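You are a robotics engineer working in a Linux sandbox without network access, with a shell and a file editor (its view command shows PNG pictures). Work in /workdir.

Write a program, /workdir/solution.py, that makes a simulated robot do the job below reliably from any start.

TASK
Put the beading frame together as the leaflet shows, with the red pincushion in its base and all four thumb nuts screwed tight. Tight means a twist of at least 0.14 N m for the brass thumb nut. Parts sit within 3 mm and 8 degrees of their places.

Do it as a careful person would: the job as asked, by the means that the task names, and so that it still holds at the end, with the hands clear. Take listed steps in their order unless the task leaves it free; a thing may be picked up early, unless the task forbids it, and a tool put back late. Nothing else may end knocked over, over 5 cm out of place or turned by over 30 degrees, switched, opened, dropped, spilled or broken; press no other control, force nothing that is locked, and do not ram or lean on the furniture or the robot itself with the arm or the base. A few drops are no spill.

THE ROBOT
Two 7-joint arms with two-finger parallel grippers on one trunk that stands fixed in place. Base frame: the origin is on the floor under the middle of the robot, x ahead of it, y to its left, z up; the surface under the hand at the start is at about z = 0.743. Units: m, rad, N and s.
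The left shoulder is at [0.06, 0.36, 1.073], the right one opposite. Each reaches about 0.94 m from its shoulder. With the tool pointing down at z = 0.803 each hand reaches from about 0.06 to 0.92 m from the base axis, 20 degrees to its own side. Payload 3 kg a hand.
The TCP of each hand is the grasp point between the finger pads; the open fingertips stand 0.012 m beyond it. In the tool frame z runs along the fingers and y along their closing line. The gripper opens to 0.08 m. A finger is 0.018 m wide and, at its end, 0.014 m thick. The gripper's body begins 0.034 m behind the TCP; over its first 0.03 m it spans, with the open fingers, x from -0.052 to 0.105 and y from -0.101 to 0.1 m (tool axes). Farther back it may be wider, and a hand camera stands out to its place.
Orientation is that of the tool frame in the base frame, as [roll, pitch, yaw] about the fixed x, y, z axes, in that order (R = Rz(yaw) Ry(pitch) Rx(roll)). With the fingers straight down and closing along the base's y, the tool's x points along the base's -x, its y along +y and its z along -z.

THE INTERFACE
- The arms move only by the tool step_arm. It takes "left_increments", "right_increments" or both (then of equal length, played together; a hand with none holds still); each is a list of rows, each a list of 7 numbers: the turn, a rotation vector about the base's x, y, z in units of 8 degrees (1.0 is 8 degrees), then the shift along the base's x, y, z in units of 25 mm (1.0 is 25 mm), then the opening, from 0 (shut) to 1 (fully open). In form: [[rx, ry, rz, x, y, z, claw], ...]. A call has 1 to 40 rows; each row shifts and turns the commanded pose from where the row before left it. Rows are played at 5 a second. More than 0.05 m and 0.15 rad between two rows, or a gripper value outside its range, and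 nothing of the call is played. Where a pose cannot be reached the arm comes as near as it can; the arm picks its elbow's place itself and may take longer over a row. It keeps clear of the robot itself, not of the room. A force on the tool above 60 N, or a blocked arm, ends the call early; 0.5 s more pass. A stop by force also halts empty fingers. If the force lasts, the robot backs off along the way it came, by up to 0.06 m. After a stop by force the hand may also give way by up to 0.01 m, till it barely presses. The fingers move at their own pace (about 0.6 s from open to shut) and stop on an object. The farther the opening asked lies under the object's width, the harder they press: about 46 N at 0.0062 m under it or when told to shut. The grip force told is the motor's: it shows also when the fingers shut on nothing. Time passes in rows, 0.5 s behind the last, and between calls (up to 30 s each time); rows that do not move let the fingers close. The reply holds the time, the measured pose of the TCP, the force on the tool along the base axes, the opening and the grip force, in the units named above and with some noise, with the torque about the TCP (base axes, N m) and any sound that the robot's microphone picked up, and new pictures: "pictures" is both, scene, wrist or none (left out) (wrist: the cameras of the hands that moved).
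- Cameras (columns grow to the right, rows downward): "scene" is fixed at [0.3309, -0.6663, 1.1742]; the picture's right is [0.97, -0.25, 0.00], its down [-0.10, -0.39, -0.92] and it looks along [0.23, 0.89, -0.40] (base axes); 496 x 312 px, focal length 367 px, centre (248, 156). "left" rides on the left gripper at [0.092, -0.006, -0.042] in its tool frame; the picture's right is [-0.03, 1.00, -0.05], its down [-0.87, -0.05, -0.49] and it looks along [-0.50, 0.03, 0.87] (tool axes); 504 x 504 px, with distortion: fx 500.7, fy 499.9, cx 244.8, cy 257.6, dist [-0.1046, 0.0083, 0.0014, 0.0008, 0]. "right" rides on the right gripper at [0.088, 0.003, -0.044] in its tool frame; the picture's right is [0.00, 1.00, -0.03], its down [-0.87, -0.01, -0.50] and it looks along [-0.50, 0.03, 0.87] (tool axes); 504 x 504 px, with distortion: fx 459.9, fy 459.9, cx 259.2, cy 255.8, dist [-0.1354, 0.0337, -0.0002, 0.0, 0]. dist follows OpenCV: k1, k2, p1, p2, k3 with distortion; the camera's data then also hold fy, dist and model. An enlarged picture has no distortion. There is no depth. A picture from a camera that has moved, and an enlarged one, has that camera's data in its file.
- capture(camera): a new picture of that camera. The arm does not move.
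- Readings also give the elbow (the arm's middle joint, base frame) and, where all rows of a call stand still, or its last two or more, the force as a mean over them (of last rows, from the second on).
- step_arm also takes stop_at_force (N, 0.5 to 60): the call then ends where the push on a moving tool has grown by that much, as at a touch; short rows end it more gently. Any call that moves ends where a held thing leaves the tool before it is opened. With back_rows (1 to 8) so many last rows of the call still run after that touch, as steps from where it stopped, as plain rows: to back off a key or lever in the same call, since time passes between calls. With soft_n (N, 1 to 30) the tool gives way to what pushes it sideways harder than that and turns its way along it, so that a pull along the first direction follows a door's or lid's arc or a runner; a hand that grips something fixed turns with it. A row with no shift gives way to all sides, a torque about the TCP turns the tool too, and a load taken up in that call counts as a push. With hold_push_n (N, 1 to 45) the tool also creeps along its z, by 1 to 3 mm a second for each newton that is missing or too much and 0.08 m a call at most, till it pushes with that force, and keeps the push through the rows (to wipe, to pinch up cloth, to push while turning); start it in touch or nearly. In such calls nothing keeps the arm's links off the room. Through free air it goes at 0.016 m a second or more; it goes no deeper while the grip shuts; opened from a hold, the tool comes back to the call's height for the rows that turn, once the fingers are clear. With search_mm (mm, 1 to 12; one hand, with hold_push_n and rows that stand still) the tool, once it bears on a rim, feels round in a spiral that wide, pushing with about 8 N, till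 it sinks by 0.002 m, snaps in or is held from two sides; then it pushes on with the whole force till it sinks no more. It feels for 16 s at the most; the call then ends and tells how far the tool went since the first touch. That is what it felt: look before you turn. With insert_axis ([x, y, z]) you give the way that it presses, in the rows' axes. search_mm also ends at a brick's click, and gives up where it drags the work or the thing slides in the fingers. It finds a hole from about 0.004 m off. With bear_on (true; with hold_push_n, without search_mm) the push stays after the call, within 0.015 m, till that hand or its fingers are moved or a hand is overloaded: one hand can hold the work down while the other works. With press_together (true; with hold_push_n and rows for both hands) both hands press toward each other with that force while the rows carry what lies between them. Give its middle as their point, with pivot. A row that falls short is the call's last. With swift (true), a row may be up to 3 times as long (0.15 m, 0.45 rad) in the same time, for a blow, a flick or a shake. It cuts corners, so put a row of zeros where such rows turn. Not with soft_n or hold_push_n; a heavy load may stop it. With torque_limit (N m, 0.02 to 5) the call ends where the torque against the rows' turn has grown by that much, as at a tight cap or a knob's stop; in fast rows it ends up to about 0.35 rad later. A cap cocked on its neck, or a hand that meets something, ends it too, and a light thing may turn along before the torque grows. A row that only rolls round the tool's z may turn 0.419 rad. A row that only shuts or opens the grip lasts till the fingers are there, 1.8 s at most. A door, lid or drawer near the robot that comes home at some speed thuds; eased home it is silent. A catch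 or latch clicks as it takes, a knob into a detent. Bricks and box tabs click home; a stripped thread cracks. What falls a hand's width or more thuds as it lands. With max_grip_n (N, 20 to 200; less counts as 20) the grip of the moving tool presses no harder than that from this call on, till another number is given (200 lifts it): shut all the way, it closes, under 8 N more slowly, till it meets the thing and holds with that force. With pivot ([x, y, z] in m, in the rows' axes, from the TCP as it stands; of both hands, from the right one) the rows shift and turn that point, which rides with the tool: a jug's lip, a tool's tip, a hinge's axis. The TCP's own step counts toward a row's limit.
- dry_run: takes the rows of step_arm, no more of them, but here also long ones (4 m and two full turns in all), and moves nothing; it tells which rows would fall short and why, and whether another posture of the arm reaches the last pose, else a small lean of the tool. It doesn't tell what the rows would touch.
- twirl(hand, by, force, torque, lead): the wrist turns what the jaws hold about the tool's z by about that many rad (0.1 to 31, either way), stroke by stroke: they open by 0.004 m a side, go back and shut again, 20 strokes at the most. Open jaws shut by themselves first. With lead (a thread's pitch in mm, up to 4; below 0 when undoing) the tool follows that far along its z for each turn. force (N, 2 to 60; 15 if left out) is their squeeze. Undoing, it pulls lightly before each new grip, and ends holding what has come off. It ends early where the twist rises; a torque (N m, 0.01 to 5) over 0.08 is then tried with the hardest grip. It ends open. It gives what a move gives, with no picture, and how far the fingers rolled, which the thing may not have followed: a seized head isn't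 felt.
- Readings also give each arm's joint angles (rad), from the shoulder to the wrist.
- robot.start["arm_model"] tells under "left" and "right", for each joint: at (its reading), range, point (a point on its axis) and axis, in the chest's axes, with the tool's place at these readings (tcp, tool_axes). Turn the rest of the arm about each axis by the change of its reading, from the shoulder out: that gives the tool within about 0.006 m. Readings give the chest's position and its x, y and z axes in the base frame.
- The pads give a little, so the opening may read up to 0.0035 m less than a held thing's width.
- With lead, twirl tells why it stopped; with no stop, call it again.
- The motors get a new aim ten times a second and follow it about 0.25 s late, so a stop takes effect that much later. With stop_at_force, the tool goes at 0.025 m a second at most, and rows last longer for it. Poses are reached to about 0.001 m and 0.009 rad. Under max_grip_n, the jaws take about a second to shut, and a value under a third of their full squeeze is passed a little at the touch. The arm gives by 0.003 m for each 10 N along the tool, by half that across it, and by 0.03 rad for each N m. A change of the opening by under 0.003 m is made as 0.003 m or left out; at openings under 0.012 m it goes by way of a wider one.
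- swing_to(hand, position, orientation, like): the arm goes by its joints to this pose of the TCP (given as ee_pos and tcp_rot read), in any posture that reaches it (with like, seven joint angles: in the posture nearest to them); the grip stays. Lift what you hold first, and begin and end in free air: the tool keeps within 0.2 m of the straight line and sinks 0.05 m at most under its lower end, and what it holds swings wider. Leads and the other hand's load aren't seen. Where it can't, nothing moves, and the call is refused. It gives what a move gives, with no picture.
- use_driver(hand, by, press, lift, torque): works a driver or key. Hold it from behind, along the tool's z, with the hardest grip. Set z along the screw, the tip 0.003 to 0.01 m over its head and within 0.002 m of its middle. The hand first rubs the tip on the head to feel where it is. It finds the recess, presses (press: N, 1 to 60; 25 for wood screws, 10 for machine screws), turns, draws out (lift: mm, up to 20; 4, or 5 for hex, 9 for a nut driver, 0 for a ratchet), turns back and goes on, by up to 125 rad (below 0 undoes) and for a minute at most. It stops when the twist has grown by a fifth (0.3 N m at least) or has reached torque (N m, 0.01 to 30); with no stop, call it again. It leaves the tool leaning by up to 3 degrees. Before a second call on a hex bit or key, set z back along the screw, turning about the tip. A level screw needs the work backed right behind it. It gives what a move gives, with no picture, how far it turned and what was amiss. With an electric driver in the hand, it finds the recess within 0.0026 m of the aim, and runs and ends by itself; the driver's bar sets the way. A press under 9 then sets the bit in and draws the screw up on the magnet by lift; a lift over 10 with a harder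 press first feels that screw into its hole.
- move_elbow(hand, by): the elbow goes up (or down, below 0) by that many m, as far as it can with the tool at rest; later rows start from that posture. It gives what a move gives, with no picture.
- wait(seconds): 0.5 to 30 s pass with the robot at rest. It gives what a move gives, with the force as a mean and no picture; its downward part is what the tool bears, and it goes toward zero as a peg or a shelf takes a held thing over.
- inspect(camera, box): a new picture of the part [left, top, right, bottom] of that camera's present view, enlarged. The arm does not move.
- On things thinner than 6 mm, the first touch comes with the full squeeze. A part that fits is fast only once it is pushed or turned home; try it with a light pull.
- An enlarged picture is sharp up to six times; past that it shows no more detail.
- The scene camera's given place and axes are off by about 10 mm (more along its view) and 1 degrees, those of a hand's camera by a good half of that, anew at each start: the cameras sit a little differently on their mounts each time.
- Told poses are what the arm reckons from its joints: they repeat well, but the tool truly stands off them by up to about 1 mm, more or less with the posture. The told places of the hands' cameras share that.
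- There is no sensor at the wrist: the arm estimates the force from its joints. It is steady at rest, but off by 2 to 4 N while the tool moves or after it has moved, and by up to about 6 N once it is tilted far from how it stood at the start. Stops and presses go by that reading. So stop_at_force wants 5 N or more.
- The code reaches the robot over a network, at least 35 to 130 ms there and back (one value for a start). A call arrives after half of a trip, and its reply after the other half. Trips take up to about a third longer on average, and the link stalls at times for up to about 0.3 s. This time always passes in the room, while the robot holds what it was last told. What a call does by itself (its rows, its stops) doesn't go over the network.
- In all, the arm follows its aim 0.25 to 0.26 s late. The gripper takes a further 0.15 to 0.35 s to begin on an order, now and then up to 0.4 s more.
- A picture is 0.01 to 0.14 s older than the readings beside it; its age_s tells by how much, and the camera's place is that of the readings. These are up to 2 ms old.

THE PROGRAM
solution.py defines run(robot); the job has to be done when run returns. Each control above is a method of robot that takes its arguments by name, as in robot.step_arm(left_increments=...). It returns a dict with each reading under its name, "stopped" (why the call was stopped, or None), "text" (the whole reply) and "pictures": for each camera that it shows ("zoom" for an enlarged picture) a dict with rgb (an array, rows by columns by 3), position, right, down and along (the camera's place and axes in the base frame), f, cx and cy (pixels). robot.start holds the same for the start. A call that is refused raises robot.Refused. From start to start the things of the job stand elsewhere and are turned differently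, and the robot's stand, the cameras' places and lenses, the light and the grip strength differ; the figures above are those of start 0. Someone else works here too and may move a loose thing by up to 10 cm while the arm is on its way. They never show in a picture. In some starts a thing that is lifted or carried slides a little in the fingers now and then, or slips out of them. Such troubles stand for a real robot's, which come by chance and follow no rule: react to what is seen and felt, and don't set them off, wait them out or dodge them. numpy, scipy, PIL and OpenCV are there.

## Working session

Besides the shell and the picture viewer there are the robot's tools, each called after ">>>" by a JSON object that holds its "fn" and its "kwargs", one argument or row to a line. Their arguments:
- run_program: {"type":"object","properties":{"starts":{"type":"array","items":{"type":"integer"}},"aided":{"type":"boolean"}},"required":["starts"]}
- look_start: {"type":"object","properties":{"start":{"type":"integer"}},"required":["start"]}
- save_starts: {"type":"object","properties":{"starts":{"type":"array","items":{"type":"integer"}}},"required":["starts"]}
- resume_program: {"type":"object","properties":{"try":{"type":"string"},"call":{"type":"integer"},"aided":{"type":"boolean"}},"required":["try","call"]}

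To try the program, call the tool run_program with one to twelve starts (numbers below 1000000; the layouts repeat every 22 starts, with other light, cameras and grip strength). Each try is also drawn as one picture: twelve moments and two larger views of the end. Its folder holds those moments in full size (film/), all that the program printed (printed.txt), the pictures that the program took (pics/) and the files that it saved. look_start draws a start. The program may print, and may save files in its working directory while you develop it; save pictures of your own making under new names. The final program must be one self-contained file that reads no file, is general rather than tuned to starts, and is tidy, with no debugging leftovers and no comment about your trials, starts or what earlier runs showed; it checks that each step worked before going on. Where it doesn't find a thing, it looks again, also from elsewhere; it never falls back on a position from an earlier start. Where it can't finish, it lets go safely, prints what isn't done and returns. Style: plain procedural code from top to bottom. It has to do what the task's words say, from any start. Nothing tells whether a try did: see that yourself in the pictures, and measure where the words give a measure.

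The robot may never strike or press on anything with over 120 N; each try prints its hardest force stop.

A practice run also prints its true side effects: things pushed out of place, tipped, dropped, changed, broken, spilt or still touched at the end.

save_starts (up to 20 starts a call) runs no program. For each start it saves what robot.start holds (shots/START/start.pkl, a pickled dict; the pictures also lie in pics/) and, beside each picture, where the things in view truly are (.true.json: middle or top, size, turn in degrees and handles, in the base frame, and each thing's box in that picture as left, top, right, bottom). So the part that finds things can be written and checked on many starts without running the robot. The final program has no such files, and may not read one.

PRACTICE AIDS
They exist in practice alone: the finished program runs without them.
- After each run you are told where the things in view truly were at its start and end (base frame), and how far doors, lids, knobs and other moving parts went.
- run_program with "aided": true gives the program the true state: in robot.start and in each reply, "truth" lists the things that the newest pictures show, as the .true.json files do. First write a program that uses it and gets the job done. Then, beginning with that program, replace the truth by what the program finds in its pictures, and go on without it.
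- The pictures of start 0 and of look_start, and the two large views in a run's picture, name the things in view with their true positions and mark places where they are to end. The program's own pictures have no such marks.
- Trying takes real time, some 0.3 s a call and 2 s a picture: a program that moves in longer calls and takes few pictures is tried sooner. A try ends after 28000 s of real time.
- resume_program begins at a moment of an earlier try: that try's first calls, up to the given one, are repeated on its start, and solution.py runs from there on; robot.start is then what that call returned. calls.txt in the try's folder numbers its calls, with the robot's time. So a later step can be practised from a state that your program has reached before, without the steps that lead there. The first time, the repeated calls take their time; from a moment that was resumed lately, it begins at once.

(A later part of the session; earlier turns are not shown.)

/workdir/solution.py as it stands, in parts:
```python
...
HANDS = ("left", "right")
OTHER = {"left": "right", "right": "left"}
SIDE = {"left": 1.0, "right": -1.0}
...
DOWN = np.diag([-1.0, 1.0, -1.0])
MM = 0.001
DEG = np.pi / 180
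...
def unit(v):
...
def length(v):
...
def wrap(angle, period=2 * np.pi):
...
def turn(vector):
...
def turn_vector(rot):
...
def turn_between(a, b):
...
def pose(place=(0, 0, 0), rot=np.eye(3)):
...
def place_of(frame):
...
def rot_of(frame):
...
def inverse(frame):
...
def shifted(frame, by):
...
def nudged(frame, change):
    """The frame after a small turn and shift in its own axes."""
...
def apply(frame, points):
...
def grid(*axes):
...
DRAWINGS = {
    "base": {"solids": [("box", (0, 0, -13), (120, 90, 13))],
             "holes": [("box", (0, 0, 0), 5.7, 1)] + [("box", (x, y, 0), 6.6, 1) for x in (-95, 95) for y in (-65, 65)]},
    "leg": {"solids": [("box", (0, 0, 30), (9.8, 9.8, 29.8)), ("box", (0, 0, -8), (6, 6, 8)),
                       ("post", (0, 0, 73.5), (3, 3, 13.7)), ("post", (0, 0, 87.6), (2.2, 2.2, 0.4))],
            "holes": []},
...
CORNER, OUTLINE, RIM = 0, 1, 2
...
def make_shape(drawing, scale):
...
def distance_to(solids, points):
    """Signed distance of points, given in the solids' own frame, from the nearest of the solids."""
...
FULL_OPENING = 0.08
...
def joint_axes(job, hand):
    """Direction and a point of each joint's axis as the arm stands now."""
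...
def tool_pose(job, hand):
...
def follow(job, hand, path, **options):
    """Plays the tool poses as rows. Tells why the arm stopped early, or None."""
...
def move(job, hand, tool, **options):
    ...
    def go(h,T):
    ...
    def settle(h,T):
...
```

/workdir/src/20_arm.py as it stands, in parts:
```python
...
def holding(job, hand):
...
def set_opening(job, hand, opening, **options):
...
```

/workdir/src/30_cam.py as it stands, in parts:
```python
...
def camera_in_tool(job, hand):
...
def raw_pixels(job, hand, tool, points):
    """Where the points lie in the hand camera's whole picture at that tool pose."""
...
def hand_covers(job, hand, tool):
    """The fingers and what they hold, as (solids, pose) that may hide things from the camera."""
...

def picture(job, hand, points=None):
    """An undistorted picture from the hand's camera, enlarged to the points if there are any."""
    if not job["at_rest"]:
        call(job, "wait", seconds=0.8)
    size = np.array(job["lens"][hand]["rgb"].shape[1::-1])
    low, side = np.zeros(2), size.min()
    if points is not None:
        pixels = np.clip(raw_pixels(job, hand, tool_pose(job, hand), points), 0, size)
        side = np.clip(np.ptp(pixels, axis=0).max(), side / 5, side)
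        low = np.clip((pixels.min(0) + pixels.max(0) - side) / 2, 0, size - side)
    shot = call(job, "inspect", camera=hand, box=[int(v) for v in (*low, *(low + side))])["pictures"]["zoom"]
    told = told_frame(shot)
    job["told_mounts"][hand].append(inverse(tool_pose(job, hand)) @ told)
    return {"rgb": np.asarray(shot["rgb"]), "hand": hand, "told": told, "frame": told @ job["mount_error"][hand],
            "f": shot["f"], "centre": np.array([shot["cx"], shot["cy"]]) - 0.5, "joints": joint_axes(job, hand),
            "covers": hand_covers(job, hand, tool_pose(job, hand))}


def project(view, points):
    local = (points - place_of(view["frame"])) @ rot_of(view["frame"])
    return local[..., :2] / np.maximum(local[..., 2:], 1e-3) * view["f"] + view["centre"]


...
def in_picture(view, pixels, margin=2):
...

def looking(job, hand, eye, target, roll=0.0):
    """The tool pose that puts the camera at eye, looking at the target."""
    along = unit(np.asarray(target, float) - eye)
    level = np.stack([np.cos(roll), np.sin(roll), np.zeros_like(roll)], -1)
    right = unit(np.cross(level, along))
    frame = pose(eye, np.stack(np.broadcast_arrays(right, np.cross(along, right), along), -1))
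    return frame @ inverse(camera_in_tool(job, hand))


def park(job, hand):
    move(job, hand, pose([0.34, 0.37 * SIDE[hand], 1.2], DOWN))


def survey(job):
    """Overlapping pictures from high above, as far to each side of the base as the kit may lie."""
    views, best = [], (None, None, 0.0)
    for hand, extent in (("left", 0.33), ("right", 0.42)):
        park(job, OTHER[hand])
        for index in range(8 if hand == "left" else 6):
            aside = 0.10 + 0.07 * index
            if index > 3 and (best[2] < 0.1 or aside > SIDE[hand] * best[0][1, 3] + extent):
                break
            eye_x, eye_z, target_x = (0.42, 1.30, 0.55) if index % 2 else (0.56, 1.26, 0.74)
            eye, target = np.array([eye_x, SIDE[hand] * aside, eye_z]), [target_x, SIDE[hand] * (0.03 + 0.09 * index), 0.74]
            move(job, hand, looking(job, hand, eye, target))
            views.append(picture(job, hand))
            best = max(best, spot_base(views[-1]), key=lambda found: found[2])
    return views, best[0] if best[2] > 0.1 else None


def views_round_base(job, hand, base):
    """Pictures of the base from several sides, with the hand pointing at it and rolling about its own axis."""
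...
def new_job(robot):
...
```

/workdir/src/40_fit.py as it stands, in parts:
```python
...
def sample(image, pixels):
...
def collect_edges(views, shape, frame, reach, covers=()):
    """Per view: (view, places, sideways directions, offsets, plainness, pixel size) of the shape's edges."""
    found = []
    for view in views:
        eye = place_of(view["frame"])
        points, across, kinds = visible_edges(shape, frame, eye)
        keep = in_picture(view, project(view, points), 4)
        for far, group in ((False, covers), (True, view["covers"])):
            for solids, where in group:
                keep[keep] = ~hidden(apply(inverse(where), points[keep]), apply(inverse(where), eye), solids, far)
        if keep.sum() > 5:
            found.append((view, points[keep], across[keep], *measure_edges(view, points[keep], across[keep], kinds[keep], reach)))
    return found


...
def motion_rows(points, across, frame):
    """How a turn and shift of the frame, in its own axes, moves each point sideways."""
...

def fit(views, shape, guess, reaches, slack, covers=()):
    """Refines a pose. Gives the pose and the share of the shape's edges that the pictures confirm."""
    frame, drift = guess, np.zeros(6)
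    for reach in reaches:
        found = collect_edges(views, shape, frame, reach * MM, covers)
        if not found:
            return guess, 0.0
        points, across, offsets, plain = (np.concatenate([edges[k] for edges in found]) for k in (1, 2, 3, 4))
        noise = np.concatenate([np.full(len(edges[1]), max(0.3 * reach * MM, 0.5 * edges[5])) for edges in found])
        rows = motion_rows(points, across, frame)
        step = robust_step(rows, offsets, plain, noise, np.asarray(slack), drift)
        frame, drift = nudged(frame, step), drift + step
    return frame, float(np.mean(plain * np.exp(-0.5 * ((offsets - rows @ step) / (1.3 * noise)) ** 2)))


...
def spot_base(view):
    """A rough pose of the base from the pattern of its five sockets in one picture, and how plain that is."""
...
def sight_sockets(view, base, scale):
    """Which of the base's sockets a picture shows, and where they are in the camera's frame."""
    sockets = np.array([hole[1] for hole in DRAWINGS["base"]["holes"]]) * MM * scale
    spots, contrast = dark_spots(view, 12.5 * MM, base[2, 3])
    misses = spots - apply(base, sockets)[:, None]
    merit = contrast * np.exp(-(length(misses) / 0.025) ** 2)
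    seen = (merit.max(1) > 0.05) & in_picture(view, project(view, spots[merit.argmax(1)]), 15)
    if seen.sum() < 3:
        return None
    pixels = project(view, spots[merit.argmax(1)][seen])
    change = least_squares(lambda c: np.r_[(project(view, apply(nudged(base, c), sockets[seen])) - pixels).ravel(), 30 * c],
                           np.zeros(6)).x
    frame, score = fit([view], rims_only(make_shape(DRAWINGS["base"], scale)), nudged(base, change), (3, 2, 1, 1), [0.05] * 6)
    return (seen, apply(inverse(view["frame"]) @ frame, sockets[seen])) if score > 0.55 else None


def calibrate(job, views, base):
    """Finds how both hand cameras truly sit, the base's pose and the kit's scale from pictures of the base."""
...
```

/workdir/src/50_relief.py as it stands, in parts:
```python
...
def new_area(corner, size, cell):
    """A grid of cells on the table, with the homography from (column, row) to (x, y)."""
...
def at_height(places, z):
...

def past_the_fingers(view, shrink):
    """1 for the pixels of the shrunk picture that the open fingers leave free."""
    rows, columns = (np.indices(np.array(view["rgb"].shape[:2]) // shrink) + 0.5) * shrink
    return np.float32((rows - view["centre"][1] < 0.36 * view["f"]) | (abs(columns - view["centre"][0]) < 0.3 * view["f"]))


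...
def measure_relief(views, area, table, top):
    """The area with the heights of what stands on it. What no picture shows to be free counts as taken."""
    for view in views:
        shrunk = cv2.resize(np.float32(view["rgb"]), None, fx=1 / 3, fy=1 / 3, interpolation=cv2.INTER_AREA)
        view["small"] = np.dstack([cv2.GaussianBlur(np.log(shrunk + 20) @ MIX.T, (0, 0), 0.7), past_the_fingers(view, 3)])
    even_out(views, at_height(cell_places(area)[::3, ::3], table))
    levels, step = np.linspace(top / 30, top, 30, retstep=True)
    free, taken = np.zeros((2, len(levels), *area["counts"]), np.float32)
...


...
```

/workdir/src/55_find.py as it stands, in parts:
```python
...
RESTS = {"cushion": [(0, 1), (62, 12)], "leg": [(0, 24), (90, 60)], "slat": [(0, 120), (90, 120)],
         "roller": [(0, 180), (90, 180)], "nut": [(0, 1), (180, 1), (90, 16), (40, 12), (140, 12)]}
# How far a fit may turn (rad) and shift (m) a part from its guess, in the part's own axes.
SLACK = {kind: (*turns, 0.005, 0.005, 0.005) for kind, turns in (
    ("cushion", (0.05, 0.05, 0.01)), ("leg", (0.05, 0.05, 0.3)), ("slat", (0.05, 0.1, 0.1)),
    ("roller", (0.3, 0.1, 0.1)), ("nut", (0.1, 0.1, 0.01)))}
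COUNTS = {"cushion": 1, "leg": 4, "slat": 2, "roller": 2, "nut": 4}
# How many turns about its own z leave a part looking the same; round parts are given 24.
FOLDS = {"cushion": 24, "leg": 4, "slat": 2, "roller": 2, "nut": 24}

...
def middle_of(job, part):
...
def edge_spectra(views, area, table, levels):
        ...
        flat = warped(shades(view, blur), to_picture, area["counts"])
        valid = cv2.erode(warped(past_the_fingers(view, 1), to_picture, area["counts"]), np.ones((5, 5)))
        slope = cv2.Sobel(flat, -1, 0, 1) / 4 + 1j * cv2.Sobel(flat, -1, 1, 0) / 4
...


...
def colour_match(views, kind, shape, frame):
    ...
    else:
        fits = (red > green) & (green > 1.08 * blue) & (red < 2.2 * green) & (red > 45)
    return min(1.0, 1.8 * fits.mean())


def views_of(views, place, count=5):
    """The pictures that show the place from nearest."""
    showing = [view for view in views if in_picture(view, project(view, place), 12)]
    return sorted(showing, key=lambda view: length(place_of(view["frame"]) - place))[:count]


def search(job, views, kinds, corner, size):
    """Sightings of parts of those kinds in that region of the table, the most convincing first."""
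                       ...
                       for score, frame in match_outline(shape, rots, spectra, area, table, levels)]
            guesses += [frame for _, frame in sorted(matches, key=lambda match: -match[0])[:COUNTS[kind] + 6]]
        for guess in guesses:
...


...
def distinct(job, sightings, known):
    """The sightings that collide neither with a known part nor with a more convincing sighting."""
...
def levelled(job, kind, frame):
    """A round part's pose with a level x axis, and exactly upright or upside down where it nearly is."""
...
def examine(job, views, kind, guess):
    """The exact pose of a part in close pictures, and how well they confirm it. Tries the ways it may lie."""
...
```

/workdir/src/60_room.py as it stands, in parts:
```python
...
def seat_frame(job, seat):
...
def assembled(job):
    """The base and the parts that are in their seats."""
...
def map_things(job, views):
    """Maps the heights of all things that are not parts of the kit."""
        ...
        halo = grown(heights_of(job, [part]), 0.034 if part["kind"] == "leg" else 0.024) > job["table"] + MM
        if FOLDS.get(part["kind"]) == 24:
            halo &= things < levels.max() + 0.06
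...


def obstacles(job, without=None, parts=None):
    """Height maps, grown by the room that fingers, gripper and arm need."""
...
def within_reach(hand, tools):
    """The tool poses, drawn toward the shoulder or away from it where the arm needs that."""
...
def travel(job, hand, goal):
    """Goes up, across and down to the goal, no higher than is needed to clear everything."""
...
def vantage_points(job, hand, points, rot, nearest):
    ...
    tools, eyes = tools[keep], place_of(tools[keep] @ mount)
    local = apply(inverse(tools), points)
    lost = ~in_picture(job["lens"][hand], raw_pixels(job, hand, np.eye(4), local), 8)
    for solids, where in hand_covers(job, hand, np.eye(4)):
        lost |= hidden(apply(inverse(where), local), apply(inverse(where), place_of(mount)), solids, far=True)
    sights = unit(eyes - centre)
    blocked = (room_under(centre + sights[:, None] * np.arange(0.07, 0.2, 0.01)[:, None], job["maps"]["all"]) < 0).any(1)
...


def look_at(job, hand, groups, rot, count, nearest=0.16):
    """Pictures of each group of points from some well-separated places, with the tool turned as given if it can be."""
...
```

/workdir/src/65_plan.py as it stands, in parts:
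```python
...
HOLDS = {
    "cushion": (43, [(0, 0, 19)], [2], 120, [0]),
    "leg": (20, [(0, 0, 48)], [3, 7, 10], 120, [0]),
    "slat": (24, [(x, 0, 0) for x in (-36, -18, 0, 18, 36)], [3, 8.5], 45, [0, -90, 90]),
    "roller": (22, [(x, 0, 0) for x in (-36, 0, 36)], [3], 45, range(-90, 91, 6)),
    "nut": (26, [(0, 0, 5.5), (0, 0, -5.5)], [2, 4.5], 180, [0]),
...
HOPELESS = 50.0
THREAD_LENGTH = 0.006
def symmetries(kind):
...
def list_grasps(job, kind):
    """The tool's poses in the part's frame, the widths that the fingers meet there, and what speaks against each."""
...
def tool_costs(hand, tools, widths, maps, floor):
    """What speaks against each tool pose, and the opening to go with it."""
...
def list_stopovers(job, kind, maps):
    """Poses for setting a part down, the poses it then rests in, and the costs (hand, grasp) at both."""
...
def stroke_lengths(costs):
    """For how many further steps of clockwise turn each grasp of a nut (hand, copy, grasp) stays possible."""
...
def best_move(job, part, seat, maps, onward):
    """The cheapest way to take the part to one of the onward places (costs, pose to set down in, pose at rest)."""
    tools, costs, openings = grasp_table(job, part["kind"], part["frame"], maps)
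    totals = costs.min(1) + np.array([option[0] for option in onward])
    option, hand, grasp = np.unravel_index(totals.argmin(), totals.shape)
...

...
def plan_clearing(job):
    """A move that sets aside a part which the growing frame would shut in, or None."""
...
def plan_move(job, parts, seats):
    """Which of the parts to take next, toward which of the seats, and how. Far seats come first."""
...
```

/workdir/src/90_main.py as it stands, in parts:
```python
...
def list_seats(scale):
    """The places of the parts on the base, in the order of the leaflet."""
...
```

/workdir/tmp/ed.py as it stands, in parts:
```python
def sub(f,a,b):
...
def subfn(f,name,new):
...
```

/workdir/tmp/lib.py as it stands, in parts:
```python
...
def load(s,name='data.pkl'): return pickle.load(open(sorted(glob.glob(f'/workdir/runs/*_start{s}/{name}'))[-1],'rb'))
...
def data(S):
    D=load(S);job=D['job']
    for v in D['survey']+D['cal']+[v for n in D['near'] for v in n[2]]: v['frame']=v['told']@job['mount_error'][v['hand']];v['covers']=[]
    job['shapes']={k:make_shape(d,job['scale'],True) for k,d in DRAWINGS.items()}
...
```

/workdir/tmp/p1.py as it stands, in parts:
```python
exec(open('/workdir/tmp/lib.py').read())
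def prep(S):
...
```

```bash
cd /workdir
python3 - <<'E'
exec(open('/workdir/tmp/ed.py').read())
f='src/30_cam.py'
subfn(f,'hand_covers','''
def open_pixels(job, hand, view, tool, with_load=True):
    """1 for the pixels that neither the fingers nor their load cover, else 0."""
    box = grid(*[(-1, 1)] * 3)
    aside = job["now"][hand + "_grip_width"] / 2
    blocks = [grid((-0.011, 0.011), side * np.array([aside, aside + 0.022]), (-0.034, 0.014)) for side in (-1, 1)]
    if with_load and (held := holding(job, hand)):
        blocks += [apply(held["frame"], middle + box * (half + 0.002)) for _, middle, half in job["shapes"][held["kind"]]["solids"]]
    mask = np.ones(view["rgb"].shape[:2], np.float32)
    for block in blocks:
        cv2.fillConvexPoly(mask, cv2.convexHull(np.int32(np.clip(project(view, apply(tool, block)), -3e4, 3e4))), 0)
    return mask
''')
sub(f,'def picture(job, hand, points=None):','def picture(job, hand, points=None, of_load=False):')
s=open('/workdir/'+f).read();a=s.index('    return {"rgb": np.asarray');b=s.index('def project(')
open('/workdir/'+f,'w').write(s[:a]+'''    view = {"rgb": np.asarray(shot["rgb"]), "hand": hand, "told": told, "frame": told @ job["mount_error"][hand],
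            "f": shot["f"], "centre": np.array([shot["cx"], shot["cy"]]) - 0.5, "joints": joint_axes(job, hand)}
    return {**view, "open": open_pixels(job, hand, view, tool_pose(job, hand), not of_load)}


'''+s[b:])
sub(f,'def looking(','''def shows(view, points, margin=4):
    pixels = project(view, points)
    return in_picture(view, pixels, margin) & (sample(view["open"], pixels) > 0.5)


def looking(''')
subfn(f,'park','''
def park(job, hand):
    rest = pose([0.34, 0.37 * SIDE[hand], 1.2], DOWN)
    if length(place_of(job["aim"][hand]) - place_of(rest)) > 0.01:
        (travel if "maps" in job else move)(job, hand, rest)
''')
f='src/40_fit.py'
subfn(f,'hidden','''
def hidden(points, eye, solids):
    """Whether the solids block the way from the points to the eye."""
    ways = np.multiply.outer(np.geomspace(1.2 * MM, 0.12, 26), unit(eye - points))
    return (distance_to(solids, points + ways) < -0.2 * MM).any(0)
''')
sub(f,'''        keep = in_picture(view, project(view, points), 4)
        for far, group in ((False, covers), (True, view["covers"])):
            for solids, where in group:
                keep[keep] = ~hidden(apply(inverse(where), points[keep]), apply(inverse(where), eye), solids, far)
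''','''        keep = shows(view, points)
        for solids, where in covers:
            keep[keep] = ~hidden(apply(inverse(where), points[keep]), apply(inverse(where), eye), solids)
''')
sub(f,'''def fit(views, shape, guess, reaches, slack, covers=()):
    """Refines a pose. Gives the pose and the share of the shape's edges that the pictures confirm."""''','''def fit(views, shape, guess, reaches, slack, covers=(), pivot=np.eye(4)):
    """Refines a pose, by about slack in the pivot's axes. Gives it and the share of edges that the pictures confirm."""''')
sub(f,'''        rows = motion_rows(points, across, frame)
''','''        rows = motion_rows(points, across, frame @ pivot)
''')
sub(f,'frame, drift = nudged(frame, step), drift + step','frame, drift = nudged(frame @ pivot, step) @ inverse(pivot), drift + step')
f='src/50_relief.py'
subfn(f,'past_the_fingers','')
sub(f,'past_the_fingers(view, 3)','cv2.erode(cv2.resize(view["open"], shrunk.shape[1::-1]), np.ones((9, 9)))')
f='src/55_find.py'
s=open('/workdir/'+f).read().replace('past_the_fingers(view, 1)','view["open"]');open('/workdir/'+f,'w').write(s)
sub(f,'if in_picture(view, project(view, place), 12)]','if shows(view, place, 12)]')
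sub(f,'"roller": [(0, 180), (90, 180)], ','"roller": [(0, 180), (90, 180)], "base": [(0, 240)],\n         ')
sub(f,'("nut", (0.1, 0.1, 0.01)))}','("nut", (0.1, 0.1, 0.01)), ("base", (1e-6, 1e-6, 0.05)))}')
sub(f,'"roller": 2, "nut": 24}','"roller": 2, "nut": 24, "base": 2}')
sub(f,'[:COUNTS[kind] + 6]','[:COUNTS.get(kind, 0) + 6]')
sub(f,'''    else:
        fits = (red > green)''','''    elif kind == "base":
        fits = red > 0.9 * green
    else:
        fits = (red > green)''')
f='src/60_room.py'
sub(f,'''    local = apply(inverse(tools), points)
    lost = ~in_picture(job["lens"][hand], raw_pixels(job, hand, np.eye(4), local), 8)
    for solids, where in hand_covers(job, hand, np.eye(4)):
        lost |= hidden(apply(inverse(where), local), apply(inverse(where), place_of(mount)), solids, far=True)
''','''    camera = {**job["lens"][hand], "frame": mount, "centre": np.array([job["lens"][hand][key] for key in ("cx", "cy")])}
    lost = ~shows({**camera, "open": open_pixels(job, hand, camera, np.eye(4))}, apply(inverse(tools), points))
''')
sub(f,'FOLDS.get(part["kind"])','FOLDS[part["kind"]]')
f='src/65_plan.py'
sub(f,'''    totals = costs.min(1)''','''    for failed in part.get("failed", ()):
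        costs += 2.5 * np.exp(-length(np.cross(tools[..., :3, 1], failed[:3, 1])) / 0.4 - length(place_of(tools) - place_of(failed)) / 0.02)
    totals = costs.min(1)''')
sub('tmp/lib.py',"v['covers']=[]","job['held']=None;job['now']={h+'_grip_width':.08 for h in HANDS};v['open']=open_pixels(job,v['hand'],v,v['frame']@inverse(camera_in_tool(job,v['hand'])))")
E
cat > src/70_act.py <<'E'


# ---------------------------------------------------------------- keeping track of the parts

SEEN = 0.3


def part_points(job, part, margin=0.008):
    """The corners of a box round the part."""
    points = job["shapes"][part["kind"]]["points"]
    return apply(part["frame"], grid(*zip(points.min(0) - margin, points.max(0) + margin)))


def covers_near(job, place, but=None):
    """The other parts that may hide something at the place."""
    return [(job["shapes"][part["kind"]]["solids"], part["frame"]) for part in assembled(job)[1:]
            if part["kind"] != but and distance_to(job["shapes"][part["kind"]]["solids"], apply(inverse(part["frame"]), place)) < 0.05]


def wanted(job, kind):
    """How many parts of that kind should be lying about."""
    return sum(seat["kind"] == kind and not seat["filled"] for seat in job["seats"]) - bool(job["held"] and job["held"]["kind"] == kind)


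def take_stock(job, views, corner, size):
    """Replaces what was known about the base and the loose parts in that region by what the pictures show."""
    def covered(part):
        place = middle_of(job, part)
        return np.all(abs(place[:2] - corner - np.divide(size, 2)) < np.divide(size, 2) - 0.03) and len(views_of(views, place)) > 1

    sightings = search(job, views, ["base"] + [kind for kind in COUNTS if wanted(job, kind)], corner, size)
    bases = [found["frame"] for found in sightings if found["kind"] == "base" and found["score"] > 0.35
             and length(place_of(found["frame"]) - place_of(job["base"])) < 0.15]
    if bases and covered(assembled(job)[0]):
        spin = wrap(turn_vector(rot_of(bases[0]) @ rot_of(job["base"]).T)[2], np.pi)
        job["base"] = pose(at_height(place_of(bases[0]), job["base"][2, 3]), turn(spin * Z) @ rot_of(job["base"]))
    known = [part for part in job["loose"] if not covered(part)]
    fresh = distinct(job, [found for found in sightings if found["kind"] != "base" and found["score"] > SEEN], assembled(job) + known)
    fresh = [{**found, "frame": levelled(job, found["kind"], found["frame"])} for found in fresh
             if sum(kind == found["kind"] and length(middle_of(job, found) - place) < 0.015 for kind, place in job["mistaken"]) < 2]
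    ranked = sorted(known + fresh, key=lambda part: -part["score"])
    job["loose"] = [part for kind in COUNTS for part in [part for part in ranked if part["kind"] == kind][:wanted(job, kind)]]


def look_over_table(job, views):
    take_stock(job, views, (0.22, -0.7), (0.8, 1.6))
    map_things(job, views)
    job["maps"] = obstacles(job)


def look_over(job, hand, place):
    """Looks again at everything round the place."""
    region = at_height(place, job["table"] + 0.02) + grid((-0.15, 0, 0.15), (-0.15, 0, 0.15), [0])
    take_stock(job, look_at(job, hand, [region], rot_of(job["aim"][hand]), 4, nearest=0.4), place[:2] - 0.256, (0.512, 0.512))
    job["maps"] = obstacles(job)


# ---------------------------------------------------------------- taking a part

def way_out(tool):
    """The steepest direction in which the open fingers slide off a part."""
    return unit(Z - tool[2, 1] * tool[:3, 1])


def raised(hand, tool, by):
    return within_reach(hand, shifted(tool, way_out(tool) * by))


def study(job, plan):
    """Looks closely at the part that is to be taken. Gives the plan for its exact pose."""
    part, hand, kind = plan["part"], plan["hand"], plan["part"]["kind"]
    middle, low = middle_of(job, part), kind == "nut" or part["frame"][2, 2] < 0.9
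    views = look_at(job, hand, [part_points(job, part, 0.03 if kind == "nut" else 0.012)], rot_of(plan["tool"]), 3,
                    nearest=0.26 if kind in ("slat", "roller") else 0.18)
    frame, score = examine(job, views, kind, part["frame"])
    if score < SEEN + 0.1 * (kind in ("slat", "roller")):
        job["mistaken"].append((kind, middle))
        look_over(job, hand, middle)
        raise RuntimeError(f"the {kind} is not where it was seen")
    part["frame"] = frame
    job["maps"], maps = obstacles(job), obstacles(job, part)
    if low and kind not in ("slat", "roller"):
        maps["close"] = measure_relief(views, new_area(middle[:2] - 0.06, (0.12, 0.12), 1.5 * MM), job["table"], 0.045)
    return best_move(job, part, plan["seat"], maps, [(costs + HOPELESS * (np.array(HANDS) != hand)[:, None], *poses)
                                                     for costs, *poses in plan["onward"]])


def take(job, plan):
    hand, part, kind = plan["hand"], plan["part"], plan["part"]["kind"]
    park(job, OTHER[hand])
    set_opening(job, hand, FULL_OPENING)
    plan = study(job, plan)
    if plan["cost"] >= HOPELESS:
        raise RuntimeError(f"the {kind} lies otherwise than it seemed")
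    tool = plan["tool"]
    job["opening"][hand] = plan["opening"]
    travel(job, hand, raised(hand, tool, 0.06))
    frame, score = fit([picture(job, hand, part_points(job, part))], job["shapes"][kind], part["frame"], (3, 2, 1, 1), [0.01] * 3 + [0.002] * 3)
    if score < 0.6 * SEEN or length(place_of(frame) - place_of(part["frame"])) > 0.004:
        look_over(job, hand, place_of(tool))
        raise RuntimeError(f"the {kind} has moved")
    part.setdefault("failed", []).append(tool)
    if settle(job, hand, raised(hand, tool, 0.024), 0.6 * MM, stop_at_force=10) or move(job, hand, tool, stop_at_force=10):
        if job["aim"][hand][2, 3] - tool[2, 3] > 0.003:
            move(job, hand, raised(hand, tool, 0.06))
            raise RuntimeError(f"something kept the fingers from the {kind}")
        move(job, hand, shifted(job["aim"][hand], 0.5 * MM * Z))
    set_opening(job, hand, 0.0, max_grip_n=20 if kind == "cushion" else 200)
    width = job["now"][hand + "_grip_width"]
    if not -(0.02 if kind == "cushion" else 0.0045) < width - plan["width"] < 0.002:
        set_opening(job, hand, plan["opening"])
        move(job, hand, raised(hand, tool, 0.06))
        raise RuntimeError(f"the fingers did not close on the {kind} as they should")
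    job["loose"] = [other for other in job["loose"] if other is not part]
    job["held"] = {"hand": hand, "kind": kind, "width": width, "frame": squared(job, kind, inverse(tool_pose(job, hand)) @ part["frame"]),
                   "seat": plan["seat"], "stopover": plan["stopover"], "tries": 0}
    job["maps"] = obstacles(job)
    follow(job, hand, [raised(hand, tool, by) for by in (0.004, 0.01, 0.018, 0.03, 0.045, 0.06)])
    check_hold(job)


def squared(job, kind, frame):
    """A part's pose in the tool after the closing fingers have centred it and turned it to lie against them."""
    rot, middle = rot_of(frame), job["shapes"][kind]["solids"][0][1]
    if kind in ("leg", "slat"):
        side = rot[:, abs(rot[1]).argmax()]
        rot = turn(turn_between(side, np.sign(side[1]) * Y)) @ rot
    elif kind != "cushion":
        axis = rot[:, 0 if kind == "roller" else 2]
        rot = turn(turn_between(axis, unit(axis * [1, 0, 1]))) @ rot
    return pose(apply(frame, middle) * [1, 0, 1] - rot @ middle, rot)


def check_hold(job):
    """Measures how the part sits in the fingers, since it may have slid."""
    held = job["held"]
    hand, kind, shape = held["hand"], held["kind"], job["shapes"][held["kind"]]
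    view = picture(job, hand, part_points(job, {"kind": kind, "frame": tool_pose(job, hand) @ held["frame"]}, 0.005), of_load=True)
    tool, pivot = tool_pose(job, hand), inverse(held["frame"])
    if kind == "roller":
        pivot = pose(place_of(pivot) * X, turn(np.arctan2(pivot[2, 1], pivot[1, 1]) * X))
    roll = 0.2 if kind == "roller" else 0.01
    frame, score = fit([view], shape, tool @ held["frame"], (1.5, 1, 0.7, 0.5, 0.5), (roll, 0.01, 0.01, 0.0003, 0.0006, 0.0003), pivot=pivot)
    for change in grid((-0.25, 0, 0.25) if kind == "roller" else [0], (-0.12, 0, 0.12), [0], [0], [0], (0, 0.005)):
        guess = nudged(tool @ held["frame"] @ pivot, change) @ inverse(pivot)
        slid, proof = fit([view], shape, guess, (5, 4, 3, 2, 1, 0.7, 0.5, 0.5), (roll, 0.1, 0.01, 0.003, 0.0006, 0.004), pivot=pivot)
        if proof - 0.05 > score:
            frame, score = slid, proof - 0.05
    held["frame"] = inverse(tool) @ frame


# ---------------------------------------------------------------- setting a part down

# How far above its seat a part first meets its socket or stud, in millimetres.
ENTRY = {"cushion": 15, "leg": 16, "slat": 28, "roller": 18, "nut": 0}


def carrying_poses(job, target):
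    """The tool poses that would bring the held part to the target or a pose like it, and their costs."""
    held = job["held"]
    tools = target @ symmetries(held["kind"]) @ inverse(held["frame"])
    costs = tool_costs(held["hand"], tools, held["width"], job["maps"], job["table"] - 2 * MM)[0]
    if held["kind"] == "nut" and not held["stopover"]:
        costs = costs + 2 / np.maximum(stroke_lengths(costs[None])[0], 0.5)
    return tools, costs + 0.05 * length(turn_vector(rot_of(tools) @ rot_of(job["aim"][held["hand"]]).T))


def carrying_pose(job, target):
    tools, costs = carrying_poses(job, target)
    if costs.min() >= HOPELESS:
        raise RuntimeError(f"the {job['held']['kind']} cannot be brought there as it is held")
    return tools[costs.argmin()]


def let_go(job):
    held, hand = job["held"], job["held"]["hand"]
    job["held"] = None
    set_opening(job, hand, HOLDS[held["kind"]][0] * MM * job["scale"] + 0.009)
    follow(job, hand, [raised(hand, job["aim"][hand], by) for by in (0, 0.008, 0.02, 0.04, 0.06)])


def legs_under(job, seat):
    """The seats of the legs whose studs go through the part in that seat."""
    return [other for other in job["seats"] if other["kind"] == "leg" and distance_to(
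        job["shapes"][seat["kind"]]["solids"], apply(inverse(seat["local"]), at_height(place_of(other["local"]), seat["local"][2, 3]))) < 0]


def measure_seat(job, hand, seat, rot):
    """The exact pose for the part in that seat, from close pictures of its socket or its studs."""
    frame, scale = seat_frame(job, seat), job["scale"]
    box = grid(*[(-0.02, 0.02)] * 3)
    if seat["kind"] in ("cushion", "leg"):
        views = look_at(job, hand, [place_of(frame) + box * [1, 1, 0.2]], rot, 2)
        base, score = fit(views, rims_only(job["shapes"]["base"]), job["base"], (5, 3, 2, 1, 0.7, 0.5),
                          (1e-6, 1e-6, 0.003, 0.004, 0.004, 0.002), pivot=seat["local"])
        found = base @ seat["local"]
    else:
        legs = [seat_frame(job, leg) for leg in legs_under(job, seat)]
        views = look_at(job, hand, [apply(leg, 0.075 * scale * Z) + box for leg in legs], rot, 2, nearest=0.08 + 0.07 * len(legs))
        tips, scores = zip(*(measure_stud(job, views[index::len(legs)], leg) for index, leg in enumerate(legs)))
        spin = wrap(turn_between(frame[:3, 0], (tips[-1] - tips[0]) * [1, 1, 0])[2], np.pi)
        found, score = pose(np.mean(tips, axis=0) + (seat["local"][2, 3] - 0.088 * scale) * Z, turn(spin * Z) @ rot_of(frame)), min(scores)
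    if score < 0.8 * SEEN:
        look_over(job, hand, place_of(job["base"]))
        raise RuntimeError(f"the place for the {seat['kind']} is not where it was")
    return found


def measure_stud(job, views, leg):
    """The tip of a leg's stud, and how plainly the pictures show it with what is round it."""
    tip = pose(0.088 * job["scale"] * Z)
    covers = covers_near(job, place_of(leg @ tip), but="leg")
    rollers = [part["frame"] for part in assembled(job) if part["kind"] == "roller" and length(place_of(part["frame"] - leg)[:2]) < 0.11]
    shape, guess = (job["shapes"]["roller"], rollers[0]) if rollers else (job["shapes"]["leg"], leg)
    found, score = fit(views, shape, guess, (5, 4, 3, 2, 1, 0.7), [0.02] * 3 + [0.004, 0.004, 0.002], () if rollers else covers, inverse(guess) @ leg @ tip)
    leg = shifted(leg, apply(found @ inverse(guess), place_of(leg @ tip)) - place_of(leg @ tip))
    stud = only(job["shapes"]["leg"], job["shapes"]["leg"]["points"][:, 2] > 0.062 * job["scale"])
    return place_of(fit(views, stud, leg, (1.5, 1, 0.7, 0.5), [0.01] * 3 + [0.001] * 3, covers, tip)[0] @ tip), score


def lower(job, hand, tool, entry):
    """Lowers the held part till it bears, feeling for the way in if it stops short. Gives what is left to go."""
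    if not settle(job, hand, shifted(tool, (entry + 0.004) * Z), stop_at_force=8):
        move(job, hand, shifted(tool, -0.004 * Z), stop_at_force=8)
    if 0.005 < job["aim"][hand][2, 3] - tool[2, 3] < entry + 0.008:
        follow(job, hand, [job["aim"][hand]] * 4, hold_push_n=8, search_mm=4, insert_axis=[0, 0, -1])
    return tool_pose(job, hand)[2, 3] - tool[2, 3]


def mount(job):
    """Puts the held part into its seat and makes sure that it sits there."""
    held = job["held"]
    hand, kind, seat = held["hand"], held["kind"], held["seat"]
    lift, entry = THREAD_LENGTH * Z * (kind == "nut"), ENTRY[kind] * MM * job["scale"]
    target = shifted(measure_seat(job, hand, seat, rot_of(carrying_pose(job, shifted(seat_frame(job, seat), lift)))), lift)
    travel(job, hand, within_reach(hand, shifted(carrying_pose(job, target), (entry + 0.025) * Z)))
    check_hold(job)
    tool = carrying_pose(job, target)
    if lower(job, hand, tool, entry) > 0.006:
        move(job, hand, within_reach(hand, shifted(tool, (entry + 0.03) * Z)))
        raise RuntimeError(f"the {kind} did not go home")
    if kind == "nut":
        screw_down(job, hand, target)
    let_go(job)
    seat["filled"] = True
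    job["maps"] = obstacles(job)
    check_seat(job, hand, seat)


def check_seat(job, hand, seat):
    part = {"kind": seat["kind"], "frame": seat_frame(job, seat)}
    views = look_at(job, hand, [part_points(job, part)], rot_of(job["aim"][hand]), 2, nearest=0.26 if part["kind"] in ("slat", "roller") else 0.17)
    frame, score = fit(views, job["shapes"][part["kind"]], part["frame"], (5, 4, 3, 2, 1, 0.7), SLACK[part["kind"]])
    off = inverse(part["frame"]) @ frame
    if score < 0.8 * SEEN or length(place_of(off)) > 0.005 or off[2, 2] < np.cos(10 * DEG):
        seat["filled"] = False
        job["last_seen"] = place_of(frame)
        raise RuntimeError(f"the {part['kind']} does not sit in its place")


def set_aside(job):
    """Sets the held part down on a bare place of the table, from where it can be taken anew."""
    held = job["held"]
    hand, kind = held["hand"], held["kind"]
    if not held["stopover"] or carrying_poses(job, held["stopover"][0])[1].min() >= HOPELESS:
        held["stopover"] = min((option[:2] for option in list_stopovers(job, kind, job["maps"])),
                               key=lambda poses: carrying_poses(job, poses[0])[1].min() - poses[1][2, 2])
    down, rest = held["stopover"]
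    travel(job, hand, shifted(carrying_pose(job, down), 0.035 * Z))
    check_hold(job)
    move(job, hand, shifted(carrying_pose(job, down), 0.02 * Z))
    move(job, hand, shifted(job["aim"][hand], -0.026 * Z), stop_at_force=7)
    let_go(job)
    job["loose"].append({"kind": kind, "frame": rest, "score": 0.6})
    job["maps"] = obstacles(job)
E
python3 - <<'E'
exec(open('/workdir/tmp/ed.py').read())
subfn('src/40_fit.py','rims_only','''
def only(shape, keep):
    """The shape with some of its edge samples."""
    return {**shape, **{key: shape[key][keep] for key in ("points", "directions", "kinds")},
            "normals": tuple(normal[keep] for normal in shape["normals"])}


def rims_only(shape):
    return only(shape, shape["kinds"] == RIM)
''')
subfn('src/30_cam.py','survey','''
def survey(job):
    """Overlapping pictures from high above, as far to each side of the base as the kit may lie."""
    views, best = [], (job["base"], None, 9.0) if "base" in job else (pose([0.68, 0, 0]), None, 0.0)
    for hand, extent in (("left", 0.33), ("right", 0.42)):
        park(job, OTHER[hand])
        park(job, hand)
        for index in range(8 if hand == "left" else 6):
            aside, farther = 0.10 + 0.07 * index, 0.6 * np.clip(best[0][0, 3] - 0.66, 0, 0.15)
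            if index > 3 and (best[2] < 0.1 or aside > SIDE[hand] * best[0][1, 3] + extent):
                break
            eye_x, eye_z, target_x = (0.42, 1.30, 0.55) if index % 2 else (0.56, 1.26, 0.74)
            eye = np.array([eye_x + farther, SIDE[hand] * aside, eye_z])
            move(job, hand, within_reach(hand, looking(job, hand, eye, [target_x + farther, SIDE[hand] * (0.03 + 0.09 * index), 0.74])))
            views.append(picture(job, hand))
            best = max(best, spot_base(views[-1]), key=lambda found: found[2])
    return views, best[0] if best[2] > 0.1 else None
''')
open('/workdir/src/90_main.py','a').write('''

def get_to_know(job):
    """Finds the base, calibrates the cameras on it, and finds the parts and what stands round them."""
    for hand in HANDS:
        move(job, hand, within_reach(hand, shifted(job["aim"][hand], Z * (1.16 - job["aim"][hand][2, 3]))))
    views, base = survey(job)
    if base is None:
        raise RuntimeError("the base is not to be seen")
    closer = []
    for hand in ("right", "left"):
        park(job, OTHER[hand])
        closer += views_round_base(job, hand, base)
    if not calibrate(job, views + closer, base):
        raise RuntimeError("the cameras could not be calibrated on the base")
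    job.update(seats=list_seats(job["scale"]), loose=[], mistaken=[], grasps={kind: list_grasps(job, kind) for kind in COUNTS})
    look_over_table(job, views)


def next_step(job):
    if "maps" not in job:
        return get_to_know(job)
    if held := job["held"]:
        held["tries"] += 1
        return set_aside(job) if held["stopover"] or held["tries"] > 2 else mount(job)
    empty = [seat for seat in job["seats"] if not seat["filled"]]
    seats = [seat for seat in empty if seat["kind"] == empty[0]["kind"]]
    parts = [part for part in job["loose"] if part["kind"] == empty[0]["kind"]]
    if not parts:
        return look_over_table(job, survey(job)[0])
    return take(job, (len(empty) == len(job["seats"]) - 1 and plan_clearing(job)) or plan_move(job, parts, seats))
''')
E
cat > dev/log.py <<'E'


import pickle,time as _t,os as _os
np.set_printoptions(precision=1,suppress=True,linewidth=250)
_LOG=open('log.txt','w');_DET=open('detail.txt','w');_N=[0];_V=[];_T0=_t.time();_TR={}
_NM={'cushion':'red pincushion','leg':'frame leg','slat':'side slat','roller':'taped roller','nut':'brass thumb nut'}
def log(*a):
    print(_N[0],*a,file=_LOG,flush=True);print('##',*a,file=_DET,flush=True)
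def _d(a,b):
    return '%s %s'%((place_of(b)-place_of(a))*1e3,turn_vector(rot_of(b)@rot_of(a).T)/DEG)
_call=call
def call(job,control,**k):
    r=_call(job,control,**k);_N[0]+=1
    h=k.get('hand') or k.get('camera') or ('left' if 'left_increments' in k else 'right' if 'right_increments' in k else job.get('_h','left'));job['_h']=h
    ex=[l for l in r['text'].split('\n') if not l.startswith(('left_','right_','chest','left joints','right joints','clock','stops so far'))]
    if control!='inspect' and (control!='wait' or ex): print(_N[0],job['now'].get('clock'),control[:5],h[0],{a:(len(b) if 'incr' in a else b) for a,b in k.items()},np.array(job['now'][h+'_ee_pos'])*1e3,'F',job['now'][h+'_wrist_force'],'T',job['now'][h+'_torque'],'w',job['now'][h+'_grip_width'],ex,file=_DET,flush=True)
    for l in ex:
        if control!='inspect' and not any(s in l for s in('as much as was asked',)): log('   !',l[:150])
    return r
_picture=picture
def picture(job,hand,*a,**k):
    v=_picture(job,hand,*a,**k);v['n']=_N[0];v['tool']=tool_pose(job,hand);v['truth']=job['now'].get('truth');v['held']=job['held'] and dict(job['held']);_V.append(v)
    for old in _V[:-40]: old.pop('shades',None)
    return v
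def _wrap(name,after):
    f=globals()[name]
    def g(*a,**k):
        pre=a[0]['held']['frame'] if name=='check_hold' else None
        r=f(*a,**k);after(r if pre is None else pre,*a,**k);return r
    globals()[name]=g
_F=[None]
def _fit(r,*a,**k): _F.append(r);del _F[:-30]
_wrap('fit',_fit)
_wrap('examine',lambda r,job,v,kind,g:log('  examine',kind,(place_of(r[0])-place_of(g))*1e3,'tilt %.0f'%(np.arccos(np.clip(r[0][2,2],-1,1))/DEG),'%.2f'%r[1]))
_wrap('study',lambda p,*a:log('TAKE',p['part']['kind'],p['hand'],place_of(p['tool'])*1e3,'cost %.1f tilt %.0f open %.0f'%(p['cost'],np.arccos(min(1,-p['tool'][2,2]))/DEG,p['opening']*1e3),'stopover' if p['stopover'] else ''))
_wrap('check_hold',lambda pre,job:log('  hold',_d(pre,job['held']['frame']),'%.2f/%.2f'%(_F[-(19 if job['held']['kind']=='roller' else 7)][1],max(f[1] for f in _F[-6:])),'w',job['now'][job['held']['hand']+'_grip_width']))
_wrap('measure_seat',lambda r,job,h,seat,rot:log('  seat',place_of(r)*1e3,_d(seat_frame(job,seat),r),'%.2f %.2f'%(_F[-2][1],_F[-1][1]),'tilt %.0f'%(np.arccos(min(1,-rot[2,2]))/DEG)))
_wrap('settle',lambda r,job,h,tool,*a,**k:print('   settled',r,_d(tool,tool_pose(job,h)),file=_DET))
_wrap('lower',lambda r,job,h,tool,e:log('  lower',_d(tool,tool_pose(job,h))))
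_wrap('check_seat',lambda r,job,h,seat:log('  sits',_d(seat_frame(job,seat),_F[-1][0]),'%.2f'%_F[-1][1],'t',job['now']['clock'],'real %.0f'%(_t.time()-_T0)))
_wrap('take_stock',lambda r,job,*a:log('stock',place_of(job['base'])*1e3,'%.4f'%job['scale'],[(p['kind'][0],round(p['score']*100)) for p in job['loose']]))
def _save(job,name):
    pickle.dump({k:v for k,v in job.items() if k not in('robot','maps','shapes')}|{'things':np.float16(job.get('things',0))},open(name,'wb'))
def _dump():
    pickle.dump([{k:(cv2.imencode('.png',x)[1] if k=='rgb' else np.packbits(x>0) if k=='open' else x) for k,x in v.items() if k not in('shades','small')} for v in _V],open('views.pkl','wb'))
def _restore(robot,path):
    job=pickle.load(open(path,'rb'));job['robot']=robot;job['now'].update(robot.start);job['things']=np.float32(job['things'])
    job['shapes']={k:make_shape(d,job['scale'],True) for k,d in DRAWINGS.items()};job['grasps']={k:list_grasps(job,k) for k in COUNTS};job['maps']=obstacles(job);_N[0]=int(path.split('ck')[-1][:-4]);return job
E
cat > dev/run1.py <<'E'


def screw_down(job,hand,target):
    job['_target']=target;_save(job,f'ck{_N[0]}.pkl');log('at nut');raise KeyError('stop')
def run(robot):
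    job=new_job(robot);bad=0
    try:
        while bad<4:
            try: next_step(job)
            except RuntimeError as e:
                log('TROUBLE',e);bad+=1
                if job['held'] and job['now'][job['held']['hand']+'_grip_width']<.5*job['held']['width']: break
            _save(job,f'ck{_N[0]}.pkl')
    except Exception:
        import traceback;log(traceback.format_exc()[-600:])
    _dump()
E
./build.sh dev/log.py dev/run1.py; python3 -m pyflakes solution.py 2>&1 | head; OMP_NUM_THREADS=1 python3 tmp/d1.py 0 2
```

```text
python3.13: No module named pyflakes
0 21s |c 50 X31 |l 59 58 58 57 X24 |s 72 67 X33t91 |r 67 67 |n 70 67 63 62 X19
2 21s |c 58 X6t61 |l 64 62 61 57 X20 |s 70 67 X30t89 |r 66 64 |n 70 69 64 59 X23t41
```

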